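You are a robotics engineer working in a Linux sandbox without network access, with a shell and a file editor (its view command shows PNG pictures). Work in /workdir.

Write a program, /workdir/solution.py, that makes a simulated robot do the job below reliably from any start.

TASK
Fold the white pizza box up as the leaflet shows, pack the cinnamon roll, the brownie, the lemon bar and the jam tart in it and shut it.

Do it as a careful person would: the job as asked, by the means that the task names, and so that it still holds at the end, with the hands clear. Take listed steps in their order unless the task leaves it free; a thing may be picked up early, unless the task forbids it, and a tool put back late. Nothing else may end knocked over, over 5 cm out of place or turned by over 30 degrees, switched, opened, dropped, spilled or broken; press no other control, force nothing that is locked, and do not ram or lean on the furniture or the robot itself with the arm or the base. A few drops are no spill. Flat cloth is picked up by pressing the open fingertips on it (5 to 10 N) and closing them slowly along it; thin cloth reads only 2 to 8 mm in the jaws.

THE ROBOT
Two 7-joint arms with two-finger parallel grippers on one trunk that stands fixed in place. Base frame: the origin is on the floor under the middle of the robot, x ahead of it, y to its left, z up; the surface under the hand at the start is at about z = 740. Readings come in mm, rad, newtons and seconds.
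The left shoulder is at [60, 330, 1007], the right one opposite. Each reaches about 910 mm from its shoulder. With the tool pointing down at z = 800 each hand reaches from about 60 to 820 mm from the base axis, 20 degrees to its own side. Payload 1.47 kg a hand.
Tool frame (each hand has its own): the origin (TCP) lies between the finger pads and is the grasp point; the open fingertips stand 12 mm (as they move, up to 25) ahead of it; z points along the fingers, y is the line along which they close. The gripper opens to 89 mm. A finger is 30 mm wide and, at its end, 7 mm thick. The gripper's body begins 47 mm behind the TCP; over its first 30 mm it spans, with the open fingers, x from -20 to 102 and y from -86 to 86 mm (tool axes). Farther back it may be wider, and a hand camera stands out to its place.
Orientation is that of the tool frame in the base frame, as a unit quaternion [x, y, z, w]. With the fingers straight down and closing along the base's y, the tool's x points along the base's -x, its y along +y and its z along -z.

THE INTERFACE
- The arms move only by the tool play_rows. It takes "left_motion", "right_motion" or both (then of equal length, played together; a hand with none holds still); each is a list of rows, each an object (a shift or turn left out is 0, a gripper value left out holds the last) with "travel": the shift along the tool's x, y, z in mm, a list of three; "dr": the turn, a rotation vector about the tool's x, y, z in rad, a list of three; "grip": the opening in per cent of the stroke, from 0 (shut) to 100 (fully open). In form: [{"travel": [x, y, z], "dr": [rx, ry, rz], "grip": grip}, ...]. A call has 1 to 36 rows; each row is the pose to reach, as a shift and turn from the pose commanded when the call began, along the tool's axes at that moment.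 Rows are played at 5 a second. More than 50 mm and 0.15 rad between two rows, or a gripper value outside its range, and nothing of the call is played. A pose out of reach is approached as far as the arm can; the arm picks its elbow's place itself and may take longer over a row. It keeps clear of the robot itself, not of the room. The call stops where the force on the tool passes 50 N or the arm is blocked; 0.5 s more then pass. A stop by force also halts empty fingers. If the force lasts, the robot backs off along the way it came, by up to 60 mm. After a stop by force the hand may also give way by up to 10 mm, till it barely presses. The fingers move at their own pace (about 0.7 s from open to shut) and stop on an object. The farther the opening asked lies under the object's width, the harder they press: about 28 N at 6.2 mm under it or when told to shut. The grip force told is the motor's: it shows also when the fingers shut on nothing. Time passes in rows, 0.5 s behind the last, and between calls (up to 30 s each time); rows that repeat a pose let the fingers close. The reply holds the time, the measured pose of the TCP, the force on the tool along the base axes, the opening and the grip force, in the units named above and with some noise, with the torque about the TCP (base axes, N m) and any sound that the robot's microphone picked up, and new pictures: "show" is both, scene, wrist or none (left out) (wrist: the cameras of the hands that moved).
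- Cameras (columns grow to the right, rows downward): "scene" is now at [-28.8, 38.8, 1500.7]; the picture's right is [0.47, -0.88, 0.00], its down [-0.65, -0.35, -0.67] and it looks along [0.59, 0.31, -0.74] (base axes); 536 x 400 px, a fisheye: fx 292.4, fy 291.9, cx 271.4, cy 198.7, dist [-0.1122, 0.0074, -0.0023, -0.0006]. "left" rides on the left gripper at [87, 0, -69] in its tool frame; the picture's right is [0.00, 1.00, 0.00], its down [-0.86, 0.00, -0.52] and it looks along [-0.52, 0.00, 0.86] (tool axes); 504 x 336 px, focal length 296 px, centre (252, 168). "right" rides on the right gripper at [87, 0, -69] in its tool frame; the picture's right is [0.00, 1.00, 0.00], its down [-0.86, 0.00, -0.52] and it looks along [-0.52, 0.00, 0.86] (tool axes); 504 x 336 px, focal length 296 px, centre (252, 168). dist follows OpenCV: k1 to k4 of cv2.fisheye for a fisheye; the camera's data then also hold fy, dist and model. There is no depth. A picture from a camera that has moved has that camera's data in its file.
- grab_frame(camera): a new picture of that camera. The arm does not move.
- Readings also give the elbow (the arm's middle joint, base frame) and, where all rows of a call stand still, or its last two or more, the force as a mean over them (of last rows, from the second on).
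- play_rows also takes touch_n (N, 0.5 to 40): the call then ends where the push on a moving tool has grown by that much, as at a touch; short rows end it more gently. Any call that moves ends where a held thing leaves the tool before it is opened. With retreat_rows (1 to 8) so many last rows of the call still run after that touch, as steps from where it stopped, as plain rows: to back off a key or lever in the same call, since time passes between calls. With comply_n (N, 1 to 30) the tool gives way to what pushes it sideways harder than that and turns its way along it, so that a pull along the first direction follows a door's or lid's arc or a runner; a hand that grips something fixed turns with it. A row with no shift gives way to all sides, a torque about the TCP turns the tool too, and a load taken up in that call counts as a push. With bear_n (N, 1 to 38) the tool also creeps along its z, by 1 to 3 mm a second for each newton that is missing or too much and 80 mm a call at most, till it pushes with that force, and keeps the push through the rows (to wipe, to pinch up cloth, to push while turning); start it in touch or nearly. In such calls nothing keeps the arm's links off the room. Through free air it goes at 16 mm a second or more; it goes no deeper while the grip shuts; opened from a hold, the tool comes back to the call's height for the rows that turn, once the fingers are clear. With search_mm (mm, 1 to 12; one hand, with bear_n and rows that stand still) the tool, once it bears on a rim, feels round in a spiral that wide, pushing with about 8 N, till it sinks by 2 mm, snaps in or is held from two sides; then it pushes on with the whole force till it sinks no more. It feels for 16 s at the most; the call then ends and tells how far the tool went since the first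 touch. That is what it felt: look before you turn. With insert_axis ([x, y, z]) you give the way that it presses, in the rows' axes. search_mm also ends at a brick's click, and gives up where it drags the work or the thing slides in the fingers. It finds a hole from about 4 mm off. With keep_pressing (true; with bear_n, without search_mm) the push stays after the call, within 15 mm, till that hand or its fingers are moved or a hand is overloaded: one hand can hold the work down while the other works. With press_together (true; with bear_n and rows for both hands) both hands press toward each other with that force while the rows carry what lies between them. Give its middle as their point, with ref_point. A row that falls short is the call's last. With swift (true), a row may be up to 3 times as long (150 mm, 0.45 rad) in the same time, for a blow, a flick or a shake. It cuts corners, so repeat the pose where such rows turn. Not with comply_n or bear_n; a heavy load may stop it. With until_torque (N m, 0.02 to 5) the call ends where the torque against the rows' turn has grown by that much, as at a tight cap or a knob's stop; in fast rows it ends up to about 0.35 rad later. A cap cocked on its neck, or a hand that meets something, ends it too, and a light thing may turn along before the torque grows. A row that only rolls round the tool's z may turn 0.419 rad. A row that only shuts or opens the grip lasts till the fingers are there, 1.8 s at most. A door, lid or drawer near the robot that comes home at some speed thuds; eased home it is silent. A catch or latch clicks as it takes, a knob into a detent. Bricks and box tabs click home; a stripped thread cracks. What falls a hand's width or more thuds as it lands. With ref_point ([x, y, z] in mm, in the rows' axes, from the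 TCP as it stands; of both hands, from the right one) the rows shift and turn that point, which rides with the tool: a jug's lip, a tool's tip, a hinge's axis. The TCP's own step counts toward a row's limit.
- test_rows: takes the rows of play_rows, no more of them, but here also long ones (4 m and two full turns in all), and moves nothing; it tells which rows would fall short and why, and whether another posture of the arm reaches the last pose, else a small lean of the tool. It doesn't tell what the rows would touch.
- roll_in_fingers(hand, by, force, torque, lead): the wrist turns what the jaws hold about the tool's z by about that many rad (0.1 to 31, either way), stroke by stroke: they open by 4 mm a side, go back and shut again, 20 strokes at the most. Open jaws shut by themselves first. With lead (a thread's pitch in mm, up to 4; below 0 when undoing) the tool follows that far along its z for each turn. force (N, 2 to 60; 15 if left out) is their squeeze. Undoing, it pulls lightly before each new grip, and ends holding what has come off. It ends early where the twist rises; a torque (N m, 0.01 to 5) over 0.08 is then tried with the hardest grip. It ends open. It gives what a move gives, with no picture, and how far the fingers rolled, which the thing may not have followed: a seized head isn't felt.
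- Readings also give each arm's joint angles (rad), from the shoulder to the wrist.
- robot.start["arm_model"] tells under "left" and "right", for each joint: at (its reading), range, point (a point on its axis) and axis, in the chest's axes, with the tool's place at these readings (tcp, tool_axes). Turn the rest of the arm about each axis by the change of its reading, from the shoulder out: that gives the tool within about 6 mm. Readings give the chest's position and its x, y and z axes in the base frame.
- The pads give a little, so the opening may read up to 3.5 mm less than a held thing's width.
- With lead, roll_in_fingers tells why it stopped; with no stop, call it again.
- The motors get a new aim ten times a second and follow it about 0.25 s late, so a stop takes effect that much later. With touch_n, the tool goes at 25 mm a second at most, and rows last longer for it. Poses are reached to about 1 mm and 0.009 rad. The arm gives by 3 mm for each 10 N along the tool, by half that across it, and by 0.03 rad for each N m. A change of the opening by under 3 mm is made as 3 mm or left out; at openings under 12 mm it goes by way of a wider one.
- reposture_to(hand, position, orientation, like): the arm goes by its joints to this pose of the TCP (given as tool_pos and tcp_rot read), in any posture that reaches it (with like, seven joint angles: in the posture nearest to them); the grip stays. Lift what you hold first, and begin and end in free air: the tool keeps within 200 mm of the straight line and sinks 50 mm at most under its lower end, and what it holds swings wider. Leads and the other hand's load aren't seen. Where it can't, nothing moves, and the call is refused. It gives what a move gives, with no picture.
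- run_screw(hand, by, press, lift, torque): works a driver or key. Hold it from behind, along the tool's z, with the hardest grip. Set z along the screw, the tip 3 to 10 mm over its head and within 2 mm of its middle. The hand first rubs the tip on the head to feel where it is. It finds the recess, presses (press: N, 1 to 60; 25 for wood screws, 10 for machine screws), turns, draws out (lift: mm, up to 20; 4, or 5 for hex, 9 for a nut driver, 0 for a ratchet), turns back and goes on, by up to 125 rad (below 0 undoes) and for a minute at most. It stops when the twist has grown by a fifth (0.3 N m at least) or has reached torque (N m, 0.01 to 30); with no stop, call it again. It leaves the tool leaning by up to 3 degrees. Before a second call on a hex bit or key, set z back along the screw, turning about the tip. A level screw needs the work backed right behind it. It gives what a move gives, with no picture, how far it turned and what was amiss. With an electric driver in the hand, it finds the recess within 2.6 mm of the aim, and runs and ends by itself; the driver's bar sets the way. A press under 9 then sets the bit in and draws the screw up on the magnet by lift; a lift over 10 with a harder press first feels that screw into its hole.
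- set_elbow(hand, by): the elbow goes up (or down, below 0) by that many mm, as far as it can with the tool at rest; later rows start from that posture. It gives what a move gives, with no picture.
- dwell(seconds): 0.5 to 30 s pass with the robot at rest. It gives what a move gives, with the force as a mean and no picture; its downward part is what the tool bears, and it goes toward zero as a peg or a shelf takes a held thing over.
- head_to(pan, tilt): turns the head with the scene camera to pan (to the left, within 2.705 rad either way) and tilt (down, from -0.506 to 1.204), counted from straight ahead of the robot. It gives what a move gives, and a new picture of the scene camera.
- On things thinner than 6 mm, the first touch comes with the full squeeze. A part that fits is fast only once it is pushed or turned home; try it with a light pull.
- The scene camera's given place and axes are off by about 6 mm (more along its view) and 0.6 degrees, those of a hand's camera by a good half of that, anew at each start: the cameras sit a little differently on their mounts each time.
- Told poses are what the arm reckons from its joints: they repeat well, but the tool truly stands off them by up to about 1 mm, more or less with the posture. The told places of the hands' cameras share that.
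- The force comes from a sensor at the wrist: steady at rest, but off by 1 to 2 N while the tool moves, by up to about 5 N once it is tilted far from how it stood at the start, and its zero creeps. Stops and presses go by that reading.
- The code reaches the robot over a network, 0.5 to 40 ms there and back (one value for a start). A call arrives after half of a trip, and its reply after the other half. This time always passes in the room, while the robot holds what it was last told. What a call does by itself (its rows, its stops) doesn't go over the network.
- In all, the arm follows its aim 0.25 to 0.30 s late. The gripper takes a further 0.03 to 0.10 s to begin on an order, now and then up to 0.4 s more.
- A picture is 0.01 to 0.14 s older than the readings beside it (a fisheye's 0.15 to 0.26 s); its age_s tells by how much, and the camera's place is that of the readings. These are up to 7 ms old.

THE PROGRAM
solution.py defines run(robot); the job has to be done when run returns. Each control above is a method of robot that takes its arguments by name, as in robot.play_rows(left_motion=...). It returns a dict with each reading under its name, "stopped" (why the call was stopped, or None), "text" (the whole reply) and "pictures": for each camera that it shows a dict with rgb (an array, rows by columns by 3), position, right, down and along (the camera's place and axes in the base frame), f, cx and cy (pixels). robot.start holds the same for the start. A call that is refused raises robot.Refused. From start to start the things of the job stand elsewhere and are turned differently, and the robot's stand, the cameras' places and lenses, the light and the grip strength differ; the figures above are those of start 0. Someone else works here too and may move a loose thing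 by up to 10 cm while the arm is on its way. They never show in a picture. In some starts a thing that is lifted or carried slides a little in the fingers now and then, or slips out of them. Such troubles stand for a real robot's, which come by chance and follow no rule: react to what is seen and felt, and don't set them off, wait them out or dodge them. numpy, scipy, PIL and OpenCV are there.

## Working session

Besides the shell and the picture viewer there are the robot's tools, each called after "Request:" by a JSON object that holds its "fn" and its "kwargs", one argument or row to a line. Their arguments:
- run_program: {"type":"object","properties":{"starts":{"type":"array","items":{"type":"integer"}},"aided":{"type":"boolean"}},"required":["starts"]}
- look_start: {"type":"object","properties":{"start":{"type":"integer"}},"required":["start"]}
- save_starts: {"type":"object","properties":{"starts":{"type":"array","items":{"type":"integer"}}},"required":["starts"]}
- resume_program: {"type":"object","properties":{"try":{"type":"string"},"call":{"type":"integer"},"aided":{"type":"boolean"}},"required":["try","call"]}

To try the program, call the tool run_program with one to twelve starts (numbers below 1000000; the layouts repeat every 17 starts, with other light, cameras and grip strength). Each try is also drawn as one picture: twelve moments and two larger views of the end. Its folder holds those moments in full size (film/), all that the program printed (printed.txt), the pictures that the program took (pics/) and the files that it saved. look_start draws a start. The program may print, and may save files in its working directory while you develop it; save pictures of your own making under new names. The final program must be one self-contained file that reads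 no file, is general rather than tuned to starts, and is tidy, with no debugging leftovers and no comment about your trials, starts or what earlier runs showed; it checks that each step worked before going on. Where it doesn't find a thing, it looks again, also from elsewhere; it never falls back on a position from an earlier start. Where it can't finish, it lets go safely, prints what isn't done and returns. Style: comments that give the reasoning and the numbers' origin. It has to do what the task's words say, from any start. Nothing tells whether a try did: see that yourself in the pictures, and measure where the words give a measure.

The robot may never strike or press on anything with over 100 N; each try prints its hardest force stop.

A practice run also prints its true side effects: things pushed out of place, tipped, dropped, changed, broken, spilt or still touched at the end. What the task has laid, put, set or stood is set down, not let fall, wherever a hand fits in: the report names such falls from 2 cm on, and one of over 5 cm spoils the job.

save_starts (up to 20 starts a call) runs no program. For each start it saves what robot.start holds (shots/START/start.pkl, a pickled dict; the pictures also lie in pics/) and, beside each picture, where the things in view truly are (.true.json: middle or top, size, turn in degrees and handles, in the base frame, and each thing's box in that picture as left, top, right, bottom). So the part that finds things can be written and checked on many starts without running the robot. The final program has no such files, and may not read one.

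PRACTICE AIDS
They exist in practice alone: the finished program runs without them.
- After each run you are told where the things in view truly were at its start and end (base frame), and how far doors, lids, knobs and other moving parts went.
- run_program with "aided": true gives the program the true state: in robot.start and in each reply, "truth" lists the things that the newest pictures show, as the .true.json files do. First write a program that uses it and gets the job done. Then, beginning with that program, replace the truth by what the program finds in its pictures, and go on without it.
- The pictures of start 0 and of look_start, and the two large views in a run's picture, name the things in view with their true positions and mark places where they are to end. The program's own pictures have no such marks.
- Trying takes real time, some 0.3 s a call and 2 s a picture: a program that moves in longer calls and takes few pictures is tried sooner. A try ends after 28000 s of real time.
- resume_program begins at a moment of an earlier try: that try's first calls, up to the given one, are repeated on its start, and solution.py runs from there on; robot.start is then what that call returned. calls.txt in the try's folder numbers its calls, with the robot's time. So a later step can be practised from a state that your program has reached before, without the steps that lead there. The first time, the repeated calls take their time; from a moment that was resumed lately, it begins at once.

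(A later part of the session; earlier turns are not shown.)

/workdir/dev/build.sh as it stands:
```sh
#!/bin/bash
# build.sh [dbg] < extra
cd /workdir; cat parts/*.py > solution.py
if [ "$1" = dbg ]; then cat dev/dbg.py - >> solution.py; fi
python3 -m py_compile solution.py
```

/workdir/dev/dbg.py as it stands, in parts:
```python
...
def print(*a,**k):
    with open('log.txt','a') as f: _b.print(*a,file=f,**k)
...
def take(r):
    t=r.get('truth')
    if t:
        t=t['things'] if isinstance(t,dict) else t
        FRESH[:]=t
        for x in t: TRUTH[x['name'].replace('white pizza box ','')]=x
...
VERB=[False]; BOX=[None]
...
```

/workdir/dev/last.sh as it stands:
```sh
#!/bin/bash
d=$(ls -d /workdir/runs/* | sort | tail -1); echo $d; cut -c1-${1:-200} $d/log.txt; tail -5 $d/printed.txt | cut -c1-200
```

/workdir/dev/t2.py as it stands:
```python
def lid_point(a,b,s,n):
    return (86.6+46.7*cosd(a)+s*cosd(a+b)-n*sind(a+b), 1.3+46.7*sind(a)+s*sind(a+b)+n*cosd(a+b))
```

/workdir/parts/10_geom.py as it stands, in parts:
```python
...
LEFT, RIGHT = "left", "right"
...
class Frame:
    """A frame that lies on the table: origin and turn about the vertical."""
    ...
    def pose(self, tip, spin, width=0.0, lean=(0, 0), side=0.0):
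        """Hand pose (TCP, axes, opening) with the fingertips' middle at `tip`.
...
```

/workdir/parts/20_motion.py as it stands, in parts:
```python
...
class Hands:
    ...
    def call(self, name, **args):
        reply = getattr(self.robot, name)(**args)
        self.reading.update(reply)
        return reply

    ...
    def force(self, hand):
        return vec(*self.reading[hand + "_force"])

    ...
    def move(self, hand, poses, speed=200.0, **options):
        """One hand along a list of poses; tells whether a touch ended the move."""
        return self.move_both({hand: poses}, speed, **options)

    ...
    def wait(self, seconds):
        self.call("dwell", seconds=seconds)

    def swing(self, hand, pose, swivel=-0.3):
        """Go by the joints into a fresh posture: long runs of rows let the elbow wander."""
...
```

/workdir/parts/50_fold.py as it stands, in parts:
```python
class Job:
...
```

```bash
cd /workdir; (cat dev/t2.py; cat <<'E'
def run(robot):
    take(robot.start); J=Job(robot); H=J.hands; VERB[0]=False
    H.asked[RIGHT]=0; H.asked[LEFT]=0
    H.move(RIGHT,[H.pose(RIGHT,(0,-40,100))],100)
    items={'cinnamon roll':((687,-223),51,28,-152+45),'brownie':((582,-182),46,23,-147),'lemon bar':((646,-148),52,22,-156),'jam tart':((623,-257),52,20,-152+45)}
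    for n,((x,y),w,h,yaw) in items.items():
        F=Frame(x,y,744,0)
        if n=='lemon bar': yaw+=90; w=42
        if n=='jam tart': yaw=-152
        if n=='cinnamon roll': yaw=-152
        P=lambda z,w: F.pose((0,0,z),yaw,w)
        H.swing(RIGHT,P(110,70)); H.move(RIGHT,[P(100,66)]); H.call('grab_frame',camera='right')
        H.move(RIGHT,[P(5,w+14)],100)
        for t in (w+6,w+2,w-1,w-4):
            H.move(RIGHT,[P(5,t)]*3); r=H.reading
            print(n,'asked',t,'w',r['right_grip_width'],'g',r['right_finger_force'],H.force(RIGHT))
            if r['right_finger_force']>3.0: break
        H.wait(1); f0=H.force(RIGHT)
        H.move(RIGHT,[H.pose(RIGHT,(0,0,15))],40); H.wait(2); r=H.reading; print('lifted',r['right_grip_width'],r['right_finger_force'],r['right_force'],f0)
        H.call('grab_frame',camera='right'); print([(t['name'],t['centre']) for t in FRESH if t['name']==n])
        H.move(RIGHT,[H.pose(RIGHT,(0,0,-15))],40); H.move(RIGHT,[P(5,w+12)]*2); H.move(RIGHT,[P(100,w+12)])
    print(H.reading['text']); print(H.reading.keys())
E
) | dev/build.sh dbg
```

```text
(no output)
```

Request:
{"fn": "resume_program", "kwargs": {
  "try": "runs/032_start2",
  "call": 206,
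  "aided": true
}}

```text
start 2: the program ran to its end; ended at 424 s after 62 calls; force stops 0; side effects: bakebox lid is still touched; picture: runs/034_start2/film.png
truly, at the start (base frame, mm): white pizza box middle [435.0, 121.0, 741.0], turned 8.0 degrees; cinnamon roll middle [687.0, -223.0, 758.0], turned -152.0 degrees; white pizza box inside top [434.0, 122.0, 743.0], turned 8.0 degrees; brownie middle [582.0, -182.0, 755.0], turned -147.0 degrees; lemon bar middle [646.0, -148.0, 755.0], turned -156.0 degrees; jam tart middle [623.0, -257.0, 754.0], turned -152.0 degrees; white pizza box front wall middle [450.0, 12.0, 741.0], turned to -0.0 degrees (shut 90.0, open 0.0); white pizza box right side middle [539.0, 135.0, 741.0], turned to 0.0 degrees (shut 90.0, open 0.0); white pizza box wall top middle [453.0, -15.0, 741.0], turned to -0.0 degrees (shut 90.0, open 0.0); white pizza box right front ear middle [554.0, 24.0, 741.0], turned to -0.0 degrees (shut 90.0, open 0.0); white pizza box left side middle [330.0, 106.0, 741.0], turned to 0.0 degrees (shut 90.0, open 0.0); white pizza box inner wall middle [457.0, -41.0, 741.0], turned to 0.0 degrees (shut 90.0, open 0.0); white pizza box left front ear middle [346.0, -5.0, 741.0], turned to -0.0 degrees (shut 90.0, open 0.0); white pizza box back wall middle [420.0, 230.0, 741.0], turned to -0.0 degrees (shut 90.0, open 0.0); white pizza box right back ear middle [524.0, 244.0, 741.0], turned to 0.0 degrees (shut 90.0, open 0.0); white pizza box left back ear middle [316.0, 215.0, 741.0], turned to 0.0 degrees (shut 90.0, open 0.0)
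truly, at the end (base frame, mm): white pizza box middle [437.0, 123.0, 741.0], turned 4.0 degrees; cinnamon roll middle [687.0, -224.0, 758.0], turned -152.0 degrees; white pizza box inside top [437.0, 125.0, 743.0], turned 4.0 degrees; brownie middle [584.0, -182.0, 755.0], turned -147.0 degrees; lemon bar middle [645.0, -148.0, 755.0], turned -156.0 degrees; jam tart middle [623.0, -257.0, 754.0], turned -152.0 degrees; white pizza box lid middle [424.0, 283.0, 847.0], turned to 9.0 degrees (shut 90.0, open 0.0); white pizza box back wall middle [429.0, 225.0, 759.0], turned to 49.4 degrees (shut 90.0, open 0.0); white pizza box right lid wing middle [502.0, 275.0, 859.0], turned to 90.7 degrees (shut 90.0, open 0.0); white pizza box right back ear middle [485.0, 213.0, 765.0], turned to 85.9 degrees (shut 90.0, open 0.0); white pizza box left lid wing middle [351.0, 263.0, 859.0], turned to 96.2 degrees (shut 90.0, open 0.0); white pizza box lid flap middle [422.0, 307.0, 922.0], turned to 103.0 degrees (shut 90.0, open 0.0); baking tin middle [634.0, -203.0, 744.0], turned -152.0 degrees; white pizza box right side middle [518.0, 130.0, 765.0], turned to 88.9 degrees (shut 90.0, open 0.0); white pizza box left side middle [355.0, 117.0, 765.0], turned to 90.1 degrees (shut 90.0, open 0.0); white pizza box inner wall middle [443.0, 44.0, 766.0], turned to 94.5 degrees (shut 90.0, open 0.0)
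truly, parts that move: white pizza box front wall turns from 90 (shut) to 0 (open) degrees: -0 at the start, -0 to 89.4 on the way, 89.4 at the end; white pizza box right side turns from 90 (shut) to 0 (open) degrees: 0 at the start, 0 to 88.9 on the way, 88.9 at the end; white pizza box wall top turns from 90 (shut) to 0 (open) degrees: -0 at the start, -0 to 84.6 on the way, 84.6 at the end; white pizza box right front ear turns from 90 (shut) to 0 (open) degrees: -0 at the start, -0 to -0 on the way, -0 at the end; white pizza box left side turns from 90 (shut) to 0 (open) degrees: 0 at the start, 0 to 90.1 on the way, 90.1 at the end; white pizza box inner wall turns from 90 (shut) to 0 (open) degrees: 0 at the start, 0 to 94.5 on the way, 94.5 at the end; white pizza box left front ear turns from 90 (shut) to 0 (open) degrees: -0 at the start, -0 to -0 on the way, -0 at the end; white pizza box back wall turns from 90 (shut) to 0 (open) degrees: -0 at the start, -0 to 53.3 on the way, 49.4 at the end
```

```bash
cd /workdir; dev/last.sh 400
```

```text
/workdir/runs/034_start2
cinnamon roll asked 57 w 57.1 g 0.1 [ 0.2 -0.4  0. ]
cinnamon roll asked 53 w 53.2 g 0.0 [ 0.  -0.3 -0.1]
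cinnamon roll asked 50 w 50.4 g 0.1 [ 0.  -0.2  0. ]
   !! 8 run:383 stopped in row 3 (right hand): the held thing left the tool; the commanded pose is now the measured one
cinnamon roll asked 47 w 47.5 g 1.5 [-0.3  0.   0.5]
lifted 47.5 1.7 [0.1, 0.2, -0.6] [-0.4  0.   0.2]
[('cinnamon roll', [687.0, -224.0, 773.0])]
brownie asked 52 w 51.6 g 0.1 [ 0.2 -0.5  0. ]
brownie asked 48 w 47.5 g 0.0 [-0.1 -0.1 -0.1]
brownie asked 45 w 44.9 g 1.1 [ 0.1 -0.4  0.3]
brownie asked 42 w 41.2 g 3.1 [ 0.1 -0.7  0.3]
lifted 41.2 3.2 [0.2, 0.0, -0.5] [ 0.2 -0.7  0.4]
[('brownie', [583.0, -182.0, 771.0])]
lemon bar asked 48 w 48.0 g 0.0 [ 0.2 -0.2  0. ]
lemon bar asked 44 w 43.9 g 0.0 [-0.2 -0.4  0.2]
lemon bar asked 41 w 41.5 g 0.7 [-0.4 -0.3  0.3]
lemon bar asked 38 w 40.4 g 8.9 [ 0.1  0.2 -0.1]
lifted 40.4 8.9 [0.1, 0.1, -0.4] [-0.1  0.  -0.2]
[('lemon bar', [645.0, -148.0, 770.0])]
jam tart asked 58 w 57.6 g 0.0 [ 0.1 -0.4 -0.1]
jam tart asked 54 w 54.0 g 0.0 [-0.1 -0.2 -0.4]
jam tart asked 51 w 51.1 g 0.3 [-0.2 -0.2 -0.3]
jam tart asked 48 w 47.5 g 2.1 [-0.1  0.1  0.3]
lifted 47.5 2.0 [0.1, -0.3, -0.2] [-0.1  0.2  0.4]
[('jam tart', [623.0, -257.0, 769.0])]
time: 423.8
left_tool_pos: [429.4, 297.0, 790.4]
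left_tcp_rot: [0.917, 0.023, 0.009, 0.399]
left_force: [0.1, 0.2, 0.1]
left_moment: [0.04, 0.02, -0.01]
left_grip_width: 0.0
left_finger_force: 22.2
left_joint angles: [-0.161, 0.237, -0.143, 2.447, 1.014, 1.037, -1.056]
left_elbow: [177.0, 356.0, 1280.0]
right_tool_pos: [622.2, -257.4, 863.3]
right_tcp_rot: [0.97, 0.241, -0.002, 0.001]
right_force: [-0.4, 0.2, -0.2]
right_moment: [-0.02, -0.03, 0.0]
right_grip_width: 63.6
right_finger_force: 0.1
right_joint angles: [0.349, 0.442, -0.253, 1.777, 0.129, 0.941, -0.443]
right_elbow: [225.1, -284.0, 1249.9]
right joints allow a turn about the tool's z of: [4.014, -2.793]
chest position: [-0.0, 0.1, 1007.0]
chest axes: [[1.0, 0.0, 0.0], [0.0, 1.0, 0.0], [0.0, 0.0, 1.0]]
head pan, tilt: [0.319, 1.075]
dict_keys(['stopped', 'text', 'time', 'left_tool_pos', 'left_tcp_rot', 'left_force', 'left_moment', 'left_grip_width', 'left_finger_force', 'left_joint angles', 'left_elbow', 'right_tool_pos', 'right_tcp_rot', 'right_force', 'right_moment', 'right_grip_width', 'right_finger_force', 'right_joint angles', 'right_elbow', 'chest position', 'chest axes', 'head pan, tilt', 'taken', 'truth', 'pictures', 
```

```bash
cd /workdir; ls; ls runs | tail -8; cat parts/10_geom.py parts/20_motion.py
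```

```text
__pycache__
dev
parts
pics
runs
shots
solution.py
start0
027_start2
028_start2
029_start2
030_start2
031_start2
032_start2
033_start2
034_start2
import re

import cv2
import numpy as np
from scipy import ndimage
from scipy.optimize import least_squares
from scipy.spatial.transform import Rotation

LEFT, RIGHT = "left", "right"
UP = np.array([0.0, 0.0, 1.0])
DOWN = np.diag([-1.0, 1.0, -1.0])  # tool axes with the fingers down and the camera toward the robot
STROKE = 88.9                      # the gripper's full opening


class Trouble(Exception):
    """A step did not work out."""


def vec(*a):
    return np.array(a, float)


def sind(a):
    return np.sin(np.radians(a))


def cosd(a):
    return np.cos(np.radians(a))


def wrap(a):
    return (a + 180.0) % 360.0 - 180.0


def turn(axis, degrees):
    """Rotation matrix about an axis."""
    x, y, z = np.asarray(axis, float) / np.linalg.norm(axis)
    k = np.array([[0, -z, y], [z, 0, -x], [-y, x, 0]])
    return np.eye(3) + sind(degrees) * k + (1 - cosd(degrees)) * k @ k


def finger_reach(width):
    """How far the fingertips stand ahead of the TCP: they ride on 54.8 mm parallel links."""
    return np.sqrt(54.8 ** 2 - (width / 2 - 9) ** 2) - 29.7


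class Frame:
    """A frame that lies on the table: origin and turn about the vertical."""

    def __init__(self, x, y, z, yaw):
        self.origin, self.yaw, self.axes = vec(x, y, z), float(yaw), turn(UP, yaw)

    def world(self, p):
        return np.asarray(p, float) @ self.axes.T + self.origin

    def local(self, p):
        return (np.asarray(p, float) - self.origin) @ self.axes

    def sub(self, x, y, yaw):
        return Frame(*self.world((x, y, 0)), self.yaw + yaw)

    def pose(self, tip, spin, width=0.0, lean=(0, 0), side=0.0):
        """Hand pose (TCP, axes, opening) with the fingertips' middle at `tip`.

        The hand is spun by `spin` degrees from DOWN and leans toward +x, +y by `lean` degrees.
        With `side`, the point placed at `tip` lies that far along the closing line instead."""
        tilt = np.hypot(*lean)
        axes = self.axes @ (turn((-lean[1], lean[0], 0), tilt) if tilt else np.eye(3)) @ turn(UP, spin) @ DOWN
        return self.world(tip) - axes @ vec(0, side, finger_reach(width)), axes, width


# ---------------------------------------------------------------- the arms

class Arm:
    """One arm's kinematics, from the model that the robot gives at the start."""

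    def __init__(self, start, hand):
        model = start["arm_model"][hand]
        chest, at = np.array(start["chest axes"]).T, np.array(start["chest position"])
        self.mirror = 1 if hand == RIGHT else -1
        self.zero, self.limits = np.array(model["at"]), np.array(model["range"])
        self.points = np.array(model["point"]) @ chest.T + at
        self.joint_axes = np.array(model["axis"]) @ chest.T
        self.tcp = chest @ model["tcp"] + at
        self.tool = Rotation.from_matrix(chest @ np.array(model["tool_axes"]).T).as_matrix()

    def forward(self, q):
        rot, shift, points, axes = np.eye(3), np.zeros(3), [], []
        for point, axis, angle in zip(self.points, self.joint_axes, np.degrees(q - self.zero)):
            points.append(rot @ point + shift)
            axes.append(rot @ axis)
            step = turn(axis, angle)
            shift, rot = shift + rot @ (point - step @ point), rot @ step
        return rot @ self.tcp + shift, rot @ self.tool, np.array(points), np.array(axes)

    def posture(self, pose, swivel=-0.3):
        """Joint angles for a pose with the elbow up and a little out, or None if out of reach."""
        place, axes = pose[:2]
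        bearing = self.mirror * np.arctan2(*(place - self.points[0])[1::-1])
        spin = np.arctan2(-axes[0, 1], axes[1, 1]) * self.mirror
        for twist in (swivel, swivel + 0.5, swivel - 0.5):
            q = vec(bearing - twist, 0.4, twist, 1.7, 0, 1.2, bearing - spin - np.pi)
            for _ in range(60):
                at, rot, points, joint_axes = self.forward(q)
                error = np.r_[(place - at) / 300, Rotation.from_matrix(axes @ rot.T).as_rotvec()]
                if np.abs(error).max() < 1e-3:
                    break
                jac = np.vstack([np.cross(joint_axes, at - points).T / 300, joint_axes.T]) * (1, 1, .2, 1, 1, 1, 1)
                step = jac.T @ np.linalg.solve(jac @ jac.T + 1e-3 * np.eye(6), error) * (1, 1, .2, 1, 1, 1, 1)
                q += step * min(1.0, 0.3 / np.abs(step).max())
            q[6] = np.radians(wrap(np.degrees(q[6])))
            if np.abs(error).max() < 2e-3 and min((q - self.limits[:, 0]).min(), (self.limits[:, 1] - q).min()) > 0.12:
                return q
        return None


class Hands:
    """Moves the hands along absolute poses, and keeps the newest readings."""

    def __init__(self, robot):
        self.robot, self.reading = robot, dict(robot.start)
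        self.arm = {h: Arm(robot.start, h) for h in (LEFT, RIGHT)}
        self.asked = {h: robot.start[h + "_grip_width"] for h in (LEFT, RIGHT)}
        self.carrying = False
        self.aim = {}  # the pose last commanded, where known: under load the hand stands some mm off it

    def call(self, name, **args):
        reply = getattr(self.robot, name)(**args)
        self.reading.update(reply)
        return reply

    def pose(self, hand, shift=(0, 0, 0), width=None):
        axes = Rotation.from_quat(self.reading[hand + "_tcp_rot"]).as_matrix()
        return vec(*self.reading[hand + "_tool_pos"]) + shift, axes, self.asked[hand] if width is None else width

    def opening(self, hand):
        return self.reading[hand + "_grip_width"]

    def tip(self, hand, side=0.0):
        place, axes, _ = self.pose(hand)
        return place + axes @ vec(0, side, finger_reach(self.opening(hand)))

    def force(self, hand):
        return vec(*self.reading[hand + "_force"])

    def move_both(self, paths, speed=200.0, push=None, **options):
        """Play each hand's list of poses together. `push` is (newtons, direction) to bear with."""
        starts = {h: self.aim[h] if h in self.aim and np.linalg.norm(self.force(h)) > 1.5 else self.pose(h) for h in paths}
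        self.aim = {}
        dense = {h: [] for h in paths}
        last = dict(starts)
        for targets in zip(*paths.values()):
            legs = {h: (last[h], t, Rotation.from_matrix(last[h][1].T @ t[1]).as_rotvec()) for h, t in zip(paths, targets)}
            # five rows a second, each within the 50 mm and 0.15 rad that a row may take
            count = int(np.ceil(max(max(np.linalg.norm(b[0] - a[0]) / min(speed / 5, 45), np.linalg.norm(r) / 0.13, 1)
                                    for a, b, r in legs.values())))
            for h, (a, b, r) in legs.items():
                for t in np.arange(1, count + 1) / count:
                    dense[h].append((a[0] + (b[0] - a[0]) * t, a[1] @ Rotation.from_rotvec(r * t).as_matrix(),
                                     a[2] + (b[2] - a[2]) * t))
                last[h] = b
        first, total = 0, len(dense[next(iter(paths))])
        while first < total:
            args = dict(options)
            for h, (place, axes, _) in starts.items():
                chunk = dense[h][first:first + 36]
                args[h + "_motion"] = [{"travel": (axes.T @ (p - place)).tolist(),
                                        "dr": Rotation.from_matrix(axes.T @ r).as_rotvec().tolist(),
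                                        "grip": float(np.clip(100 * w / STROKE, 0, 100))} for p, r, w in chunk]
                if push:
                    args.update(bear_n=push[0], insert_axis=(axes.T @ push[1] / np.linalg.norm(push[1])).tolist())
                starts[h], self.asked[h] = chunk[-1], chunk[-1][2]
            stopped = self.call("play_rows", **args)["stopped"]
            if not stopped:
                first += 36
            elif "touch_n" in options and "as was asked" in stopped:
                return True
            elif "left the tool" in stopped and not self.carrying:
                # card that gives way between the fingers reads like a lost load: go on from that row
                row = re.search(r"row (\d+)", stopped)
                first = min(first + max(int(row.group(1)) - 1, 1) if row else total, total - 1)
                starts = {h: self.pose(h) for h in paths}
            else:
                raise Trouble(stopped)
        self.aim = {} if push else starts
        return False

    def move(self, hand, poses, speed=200.0, **options):
        """One hand along a list of poses; tells whether a touch ended the move."""
        return self.move_both({hand: poses}, speed, **options)

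    def bear(self, hand, newtons, direction, seconds, keep=False):
        options = {"keep_pressing": True} if keep else {}
        self.move(hand, [self.pose(hand)] * int(seconds * 5), push=(newtons, direction), **options)

    def wait(self, seconds):
        self.call("dwell", seconds=seconds)

    def swing(self, hand, pose, swivel=-0.3):
        """Go by the joints into a fresh posture: long runs of rows let the elbow wander."""
        joints = self.arm[hand].posture(pose, swivel)
        if joints is None:
            raise Trouble("the %s hand does not reach %s" % (hand, pose[0].round()))
        self.aim = {}
        self.call("reposture_to", hand=hand, position=pose[0].tolist(),
                  orientation=Rotation.from_matrix(pose[1]).as_quat().tolist(), like=joints.tolist())
```

```bash
cd /workdir; cat parts/50_fold.py; cat dev/dbg.py; cat dev/build.sh; cat dev/t2.py; cat dev/l.sh dev/last.sh
```

```text
class Job:
    def __init__(self, robot):
        self.hands = Hands(robot)
        self.box = None
        self.braced = {}

    def hold(self, hand, at, spin, lean, brace=(0, 0), newtons=25):
        H = self.hands
        pose = lambda z: self.box.pose((*at, z), spin, 0, lean)
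        H.move(hand, [pose(75), pose(5 + 0.15 * np.hypot(*lean))])
        inward = (H.arm[hand].points[0] - H.tip(hand)) * (1, 1, 0)
        shift = self.braced[hand] = 0.22 * newtons * (inward / np.linalg.norm(inward) + self.box.axes @ vec(*brace, 0))
        H.move(hand, [H.pose(hand, shift * min(k / 5, 1)) for k in range(9)], push=(newtons, -UP), keep_pressing=True)

    def let_go(self, hand):
        H = self.hands
        back = -self.braced.pop(hand)
        H.move(hand, [H.pose(hand, back * 0.5 + 5 * UP), H.pose(hand, back + 12 * UP), H.pose(hand, back + 100 * UP)])

    def lift_edge(self, hand, crease, length, spin, push=12.0, top=33):
        """crease: frame on the crease, x pointing out along the flap"""
        H = self.hands
        out = crease.axes[:, 0]
        side = 18 * np.sign(-sind(spin))
        pad = lambda x, z, lean, y=0, roll=0, w=36: crease.pose((x, y, z), spin, w, (lean, roll), side * w / 36)
        H.move(hand, [pad(length + 8, 25, 6), pad(length + 7, 2, 6)], 150)
        H.move(hand, [pad(length + 7, 1, 6)] * 3 + [pad(length + 2, 1, 6)], 15, push=(2, -UP))
        reach = (H.tip(hand) - H.arm[hand].points[0]) * (1, 1, 0)
        H.bear(hand, push, -out - UP * (0.1 + 0.2 * out @ reach / np.linalg.norm(reach)), 0.8)
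        x, _, z = crease.local(H.tip(hand, side))
        H.move(hand, [pad(x + length * (cosd(a) - 1), z + length * sind(a), 6) for a in np.linspace(3, top, 7)], 0.55 * length,
               push=(push, -out * cosd(top / 2) - UP * sind(top / 2)))
        H.move(hand, [H.pose(hand, out * 25)], 80)
        angles(H,'set')
        return pad

    def fold_flap(self, hand, crease, length, spin, over, seconds=6, roll=14):
        H = self.hands
        pad = self.lift_edge(hand, crease, length, spin)
        r = length * 0.76
        at = lambda a, r, lean=20, roll=0, w=36: pad(r * cosd(a) + 1.3 * sind(a), 1.3 + r * sind(a) - 1.3 * cosd(a), lean, 0, roll, w)
        way = [pad(length + 6, 3, 20), pad(length - 3, 3, 20), at(15, length - 6), at(30, length - 8), at(45, r + 2), at(65, r)]
        way += [at(a, r, 20 - 5 * t, roll * t, 36 - 12 * t) for t, a in zip(np.linspace(0.2, 1, 5), np.linspace(85, over, 5))]
        H.move(hand, way, 50)
        H.wait(seconds)
        angles(H,'held')
        H.move(hand, [at(125, r, 20, roll * .7, 24), at(90, r, 20, roll * .7, 30), pad(15, length + 12, 15, 0, roll * .7), pad(30, length + 50, 6, roll * 1.4, roll * .35)], 100)

    def fold_ear(self, hand, su, sv, seconds=1.5):
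        H = self.hands
        at = lambda a, b, z=22: self.box.pose((su * (87 - a), sv * (83.3 + b), z), 180, 0, (0, sv * 12))
        H.move(hand, [at(-55, 52, 80), at(-55, 52)])
        H.move(hand, [at(-12, 50), at(9, 42), at(22, 26), at(34, 10), at(39, -8), at(36, -20)], 70)
        H.wait(seconds)
        H.move(hand, [at(45, -5), at(45, 5, 85)], 150)

    def front_wall(self, hand):
        H = self.hands
        crease = self.box.sub(0, -86.6, -90)
        pad = self.lift_edge(hand, crease, 97.4, -90, 7, 42)
        at = lambda a, r: pad(r * cosd(a), r * sind(a), 12)
        H.move(hand, [pad(104, 3, 12), pad(95, 3, 12), at(12, 92), at(25, 88), at(45, 84), at(70, 80), at(90, 78), at(100, 76)], 80)
        angles(H,'up')
        H.move(hand, [at(70, 80), at(45, 90), pad(135, 60, 8)], 150)
        angles(H,'sprung')

    def roll_over(self, hand):
        H = self.hands
        crease = self.box.sub(0, -86.6, -90)
        inner = lambda s, z, w=0, lean=0: crease.pose((-s, 0, z), -90, w, (lean, 0), -w / 2)
        H.move(hand, [inner(-105, 46, 0, 8)])
        H.move(hand, [inner(-56, 62, 0, 8), inner(-13, 86, 0, 8), inner(10, 88, 0, 8)], 80)
        angles(H,'a','right')
        H.move(hand, [inner(24, 83, 0, 8), inner(34, 74, 0, 8)], 40)
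        angles(H,'b','right')
        H.move(hand, [inner(31, 66, 0, 5), inner(33, 55)], 40)
        angles(H,'c','right')
        H.move(hand, [inner(32, 54, 4), inner(32, 53, 40)], 15)
        angles(H,'open','right')
        H.move(hand, [inner(34, 42, 40), inner(32, 30, 35)], 30)
        angles(H,'120','right')
        H.move(hand, [inner(22, 20, 25)], 30)
        angles(H,'150','right')
        H.move(hand, [inner(12, 16, 14, 0), inner(7.5, 14, 8, 0), inner(7.5, 14, 8, 0)], 30)
        angles(H,'180','right')
        H.move(hand, [inner(16, 14, 26, 0)])
        H.move(hand, [inner(16, 80, 26, 0)], 100)

# ======== development only ========
import builtins as _b, time as _t
np.set_printoptions(precision=1, suppress=True, linewidth=170)
def print(*a,**k):
    with open('log.txt','a') as f: _b.print(*a,file=f,**k)
TRUTH={}; FRESH=[]; NCALL=[0]; MINGAP=[999]
def balls(arm,q,w=0):
    p,R,P,A=arm.forward(np.array(q)); out=[]
    def cap(a,b,r):
        n=int(np.linalg.norm(b-a)/20)+2
        for t in np.linspace(0,1,n): out.append(np.r_[a+(b-a)*t,r])
    A=A/np.linalg.norm(A,axis=1)[:,None]
    f=P[4]+A[4]*((P[3]-P[4])@A[4]); d=(P[4]-f)/np.linalg.norm(P[4]-f)
    cap(P[1],P[2],65); cap(P[3]-A[3]*55,P[3]+A[3]*55,60); cap(P[3],f+d*80,60); cap(f+d*80,P[4],50)
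    cap(P[5]-A[5]*35,P[5]+A[5]*35,48); z=R[:,2]
    cap(P[6]-z*105,P[6],45)
    T=lambda *a:p+R@np.array(a,float)
    for y in (-22,0,22): cap(T(0,y,-135),T(0,y,-75),35)
    cap(T(-40,0,-110),T(-40,0,-90),22); cap(T(35,0,-120),T(87,0,-82),10); cap(T(87,0,-82),T(87,0,-82),22)
    tl=finger_reach(w)
    for sy in (-1,1):
        cap(T(0,sy*(w/2+4),tl-12),T(0,sy*(w/2+8),tl-45),15); cap(T(0,sy*(w/2+8),tl-45),T(0,sy*(w*.4+40),tl-70),14)
    return np.array(out)
def gap(a,b):
    d=np.linalg.norm(a[:,None,:3]-b[None,:,:3],axis=2)-a[:,None,3]-b[None,:,3]
    i,j=np.unravel_index(d.argmin(),d.shape); return d[i,j],a[i,:3],b[j,:3]
def take(r):
    t=r.get('truth')
    if t:
        t=t['things'] if isinstance(t,dict) else t
        FRESH[:]=t
        for x in t: TRUTH[x['name'].replace('white pizza box ','')]=x
_call=Hands.call
VERB=[False]; BOX=[None]
def _dbgcall(self,name,**args):
    import sys
    r=_call(self,name,**args); take(r)
    if name not in ('grab_frame','test_rows'): NCALL[0]+=1
    f=sys._getframe(1)
    while f.f_code.co_name in ('move_both','move','bear','wait','swing'): f=f.f_back
    tag=f'{NCALL[0]} {f.f_code.co_name}:{f.f_lineno}'
    for l in r.get('text','').split('\n'):
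        if any(x in l for x in ('short','sound','heard','click','thud','clear of','slid','left the')): print('   !!',tag,l[:200])
    if name!='grab_frame':
        rd=self.reading
        g=gap(*[balls(self.arm[h],rd[h+'_joint angles'],rd[h+'_grip_width']) for h in (LEFT,RIGHT)])
        s=''
        for h in (LEFT,RIGHT):
            if h+'_motion' in args or args.get('hand')==h or np.linalg.norm(self.force(h))>2:
                B=BOX[0] or Frame(0,0,0,0)
                s+=f" {h[0]} tip {B.local(self.tip(h))} F {B.axes.T@self.force(h)} w {self.opening(h)} g {rd[h+'_finger_force']:.0f}"+(f" q {np.array(rd[h+'_joint angles'])}" if name=='reposture_to' else '')
        line=f"{tag} t={rd['time']:.0f} gap {g[0]:.0f}{s} {'STOP' if r.get('stopped') else ''}"
        with open('calls.log','a') as fh: fh.write(line+'\n')
        if VERB[0] or g[0]<15: print('    ',line)
    return r
Hands.call=_dbgcall
def angles(H,tag='',cam='scene'):
    if cam: H.call('grab_frame',camera=cam)
    ab=lambda n:''.join(w[0] for w in n.replace('white pizza box ','').split())
    bx=[(x['centre'],x['yaw'],x['tilt']) for x in FRESH if x['name']=='white pizza box']
    print(f"[{NCALL[0]} t={H.reading['time']:.0f}]",tag,' '.join(f"{ab(x['name'])}={x['now']:.0f}" for x in sorted(FRESH,key=lambda x:x['name']) if 'now' in x),*bx)
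PIV={'front wall':(0,-86.6),'back wall':(0,86.6),'left side':(-81.4,0),'right side':(81.4,0)}
def true_frame():
    T={x['name'].replace('white pizza box ',''):x for x in FRESH}
    P=[(PIV[n],T[n]['pivot'][:2]) for n in PIV if n in T]
    if 'white pizza box' in T: P.append(((0,0),T['white pizza box']['centre'][:2]))
    if len(P)<2: return None
    a=np.array([complex(*p[0]) for p in P]); b=np.array([complex(*p[1]) for p in P])
    th=np.angle(((b-b.mean())*np.conj(a-a.mean())).sum()); c=b.mean()-a.mean()*np.exp(1j*th)
    return Frame(c.real,c.imag,740,np.degrees(th))
#!/bin/bash
# build.sh [dbg] < extra
cd /workdir; cat parts/*.py > solution.py
if [ "$1" = dbg ]; then cat dev/dbg.py - >> solution.py; fi
python3 -m py_compile solution.py
def lid_point(a,b,s,n):
    return (86.6+46.7*cosd(a)+s*cosd(a+b)-n*sind(a+b), 1.3+46.7*sind(a)+s*sind(a+b)+n*cosd(a+b))
#!/bin/bash
/workdir/dev/last.sh 190 | sed 's/ bw=-\?0 / /; s/ llw=-\?0 / /; s/ rlw=-\?0 / /; s/ lf=-\?0 / /; s/ l=-\?0 / /;'"$1"; date
#!/bin/bash
d=$(ls -d /workdir/runs/* | sort | tail -1); echo $d; cut -c1-${1:-200} $d/log.txt; tail -5 $d/printed.txt | cut -c1-200
```

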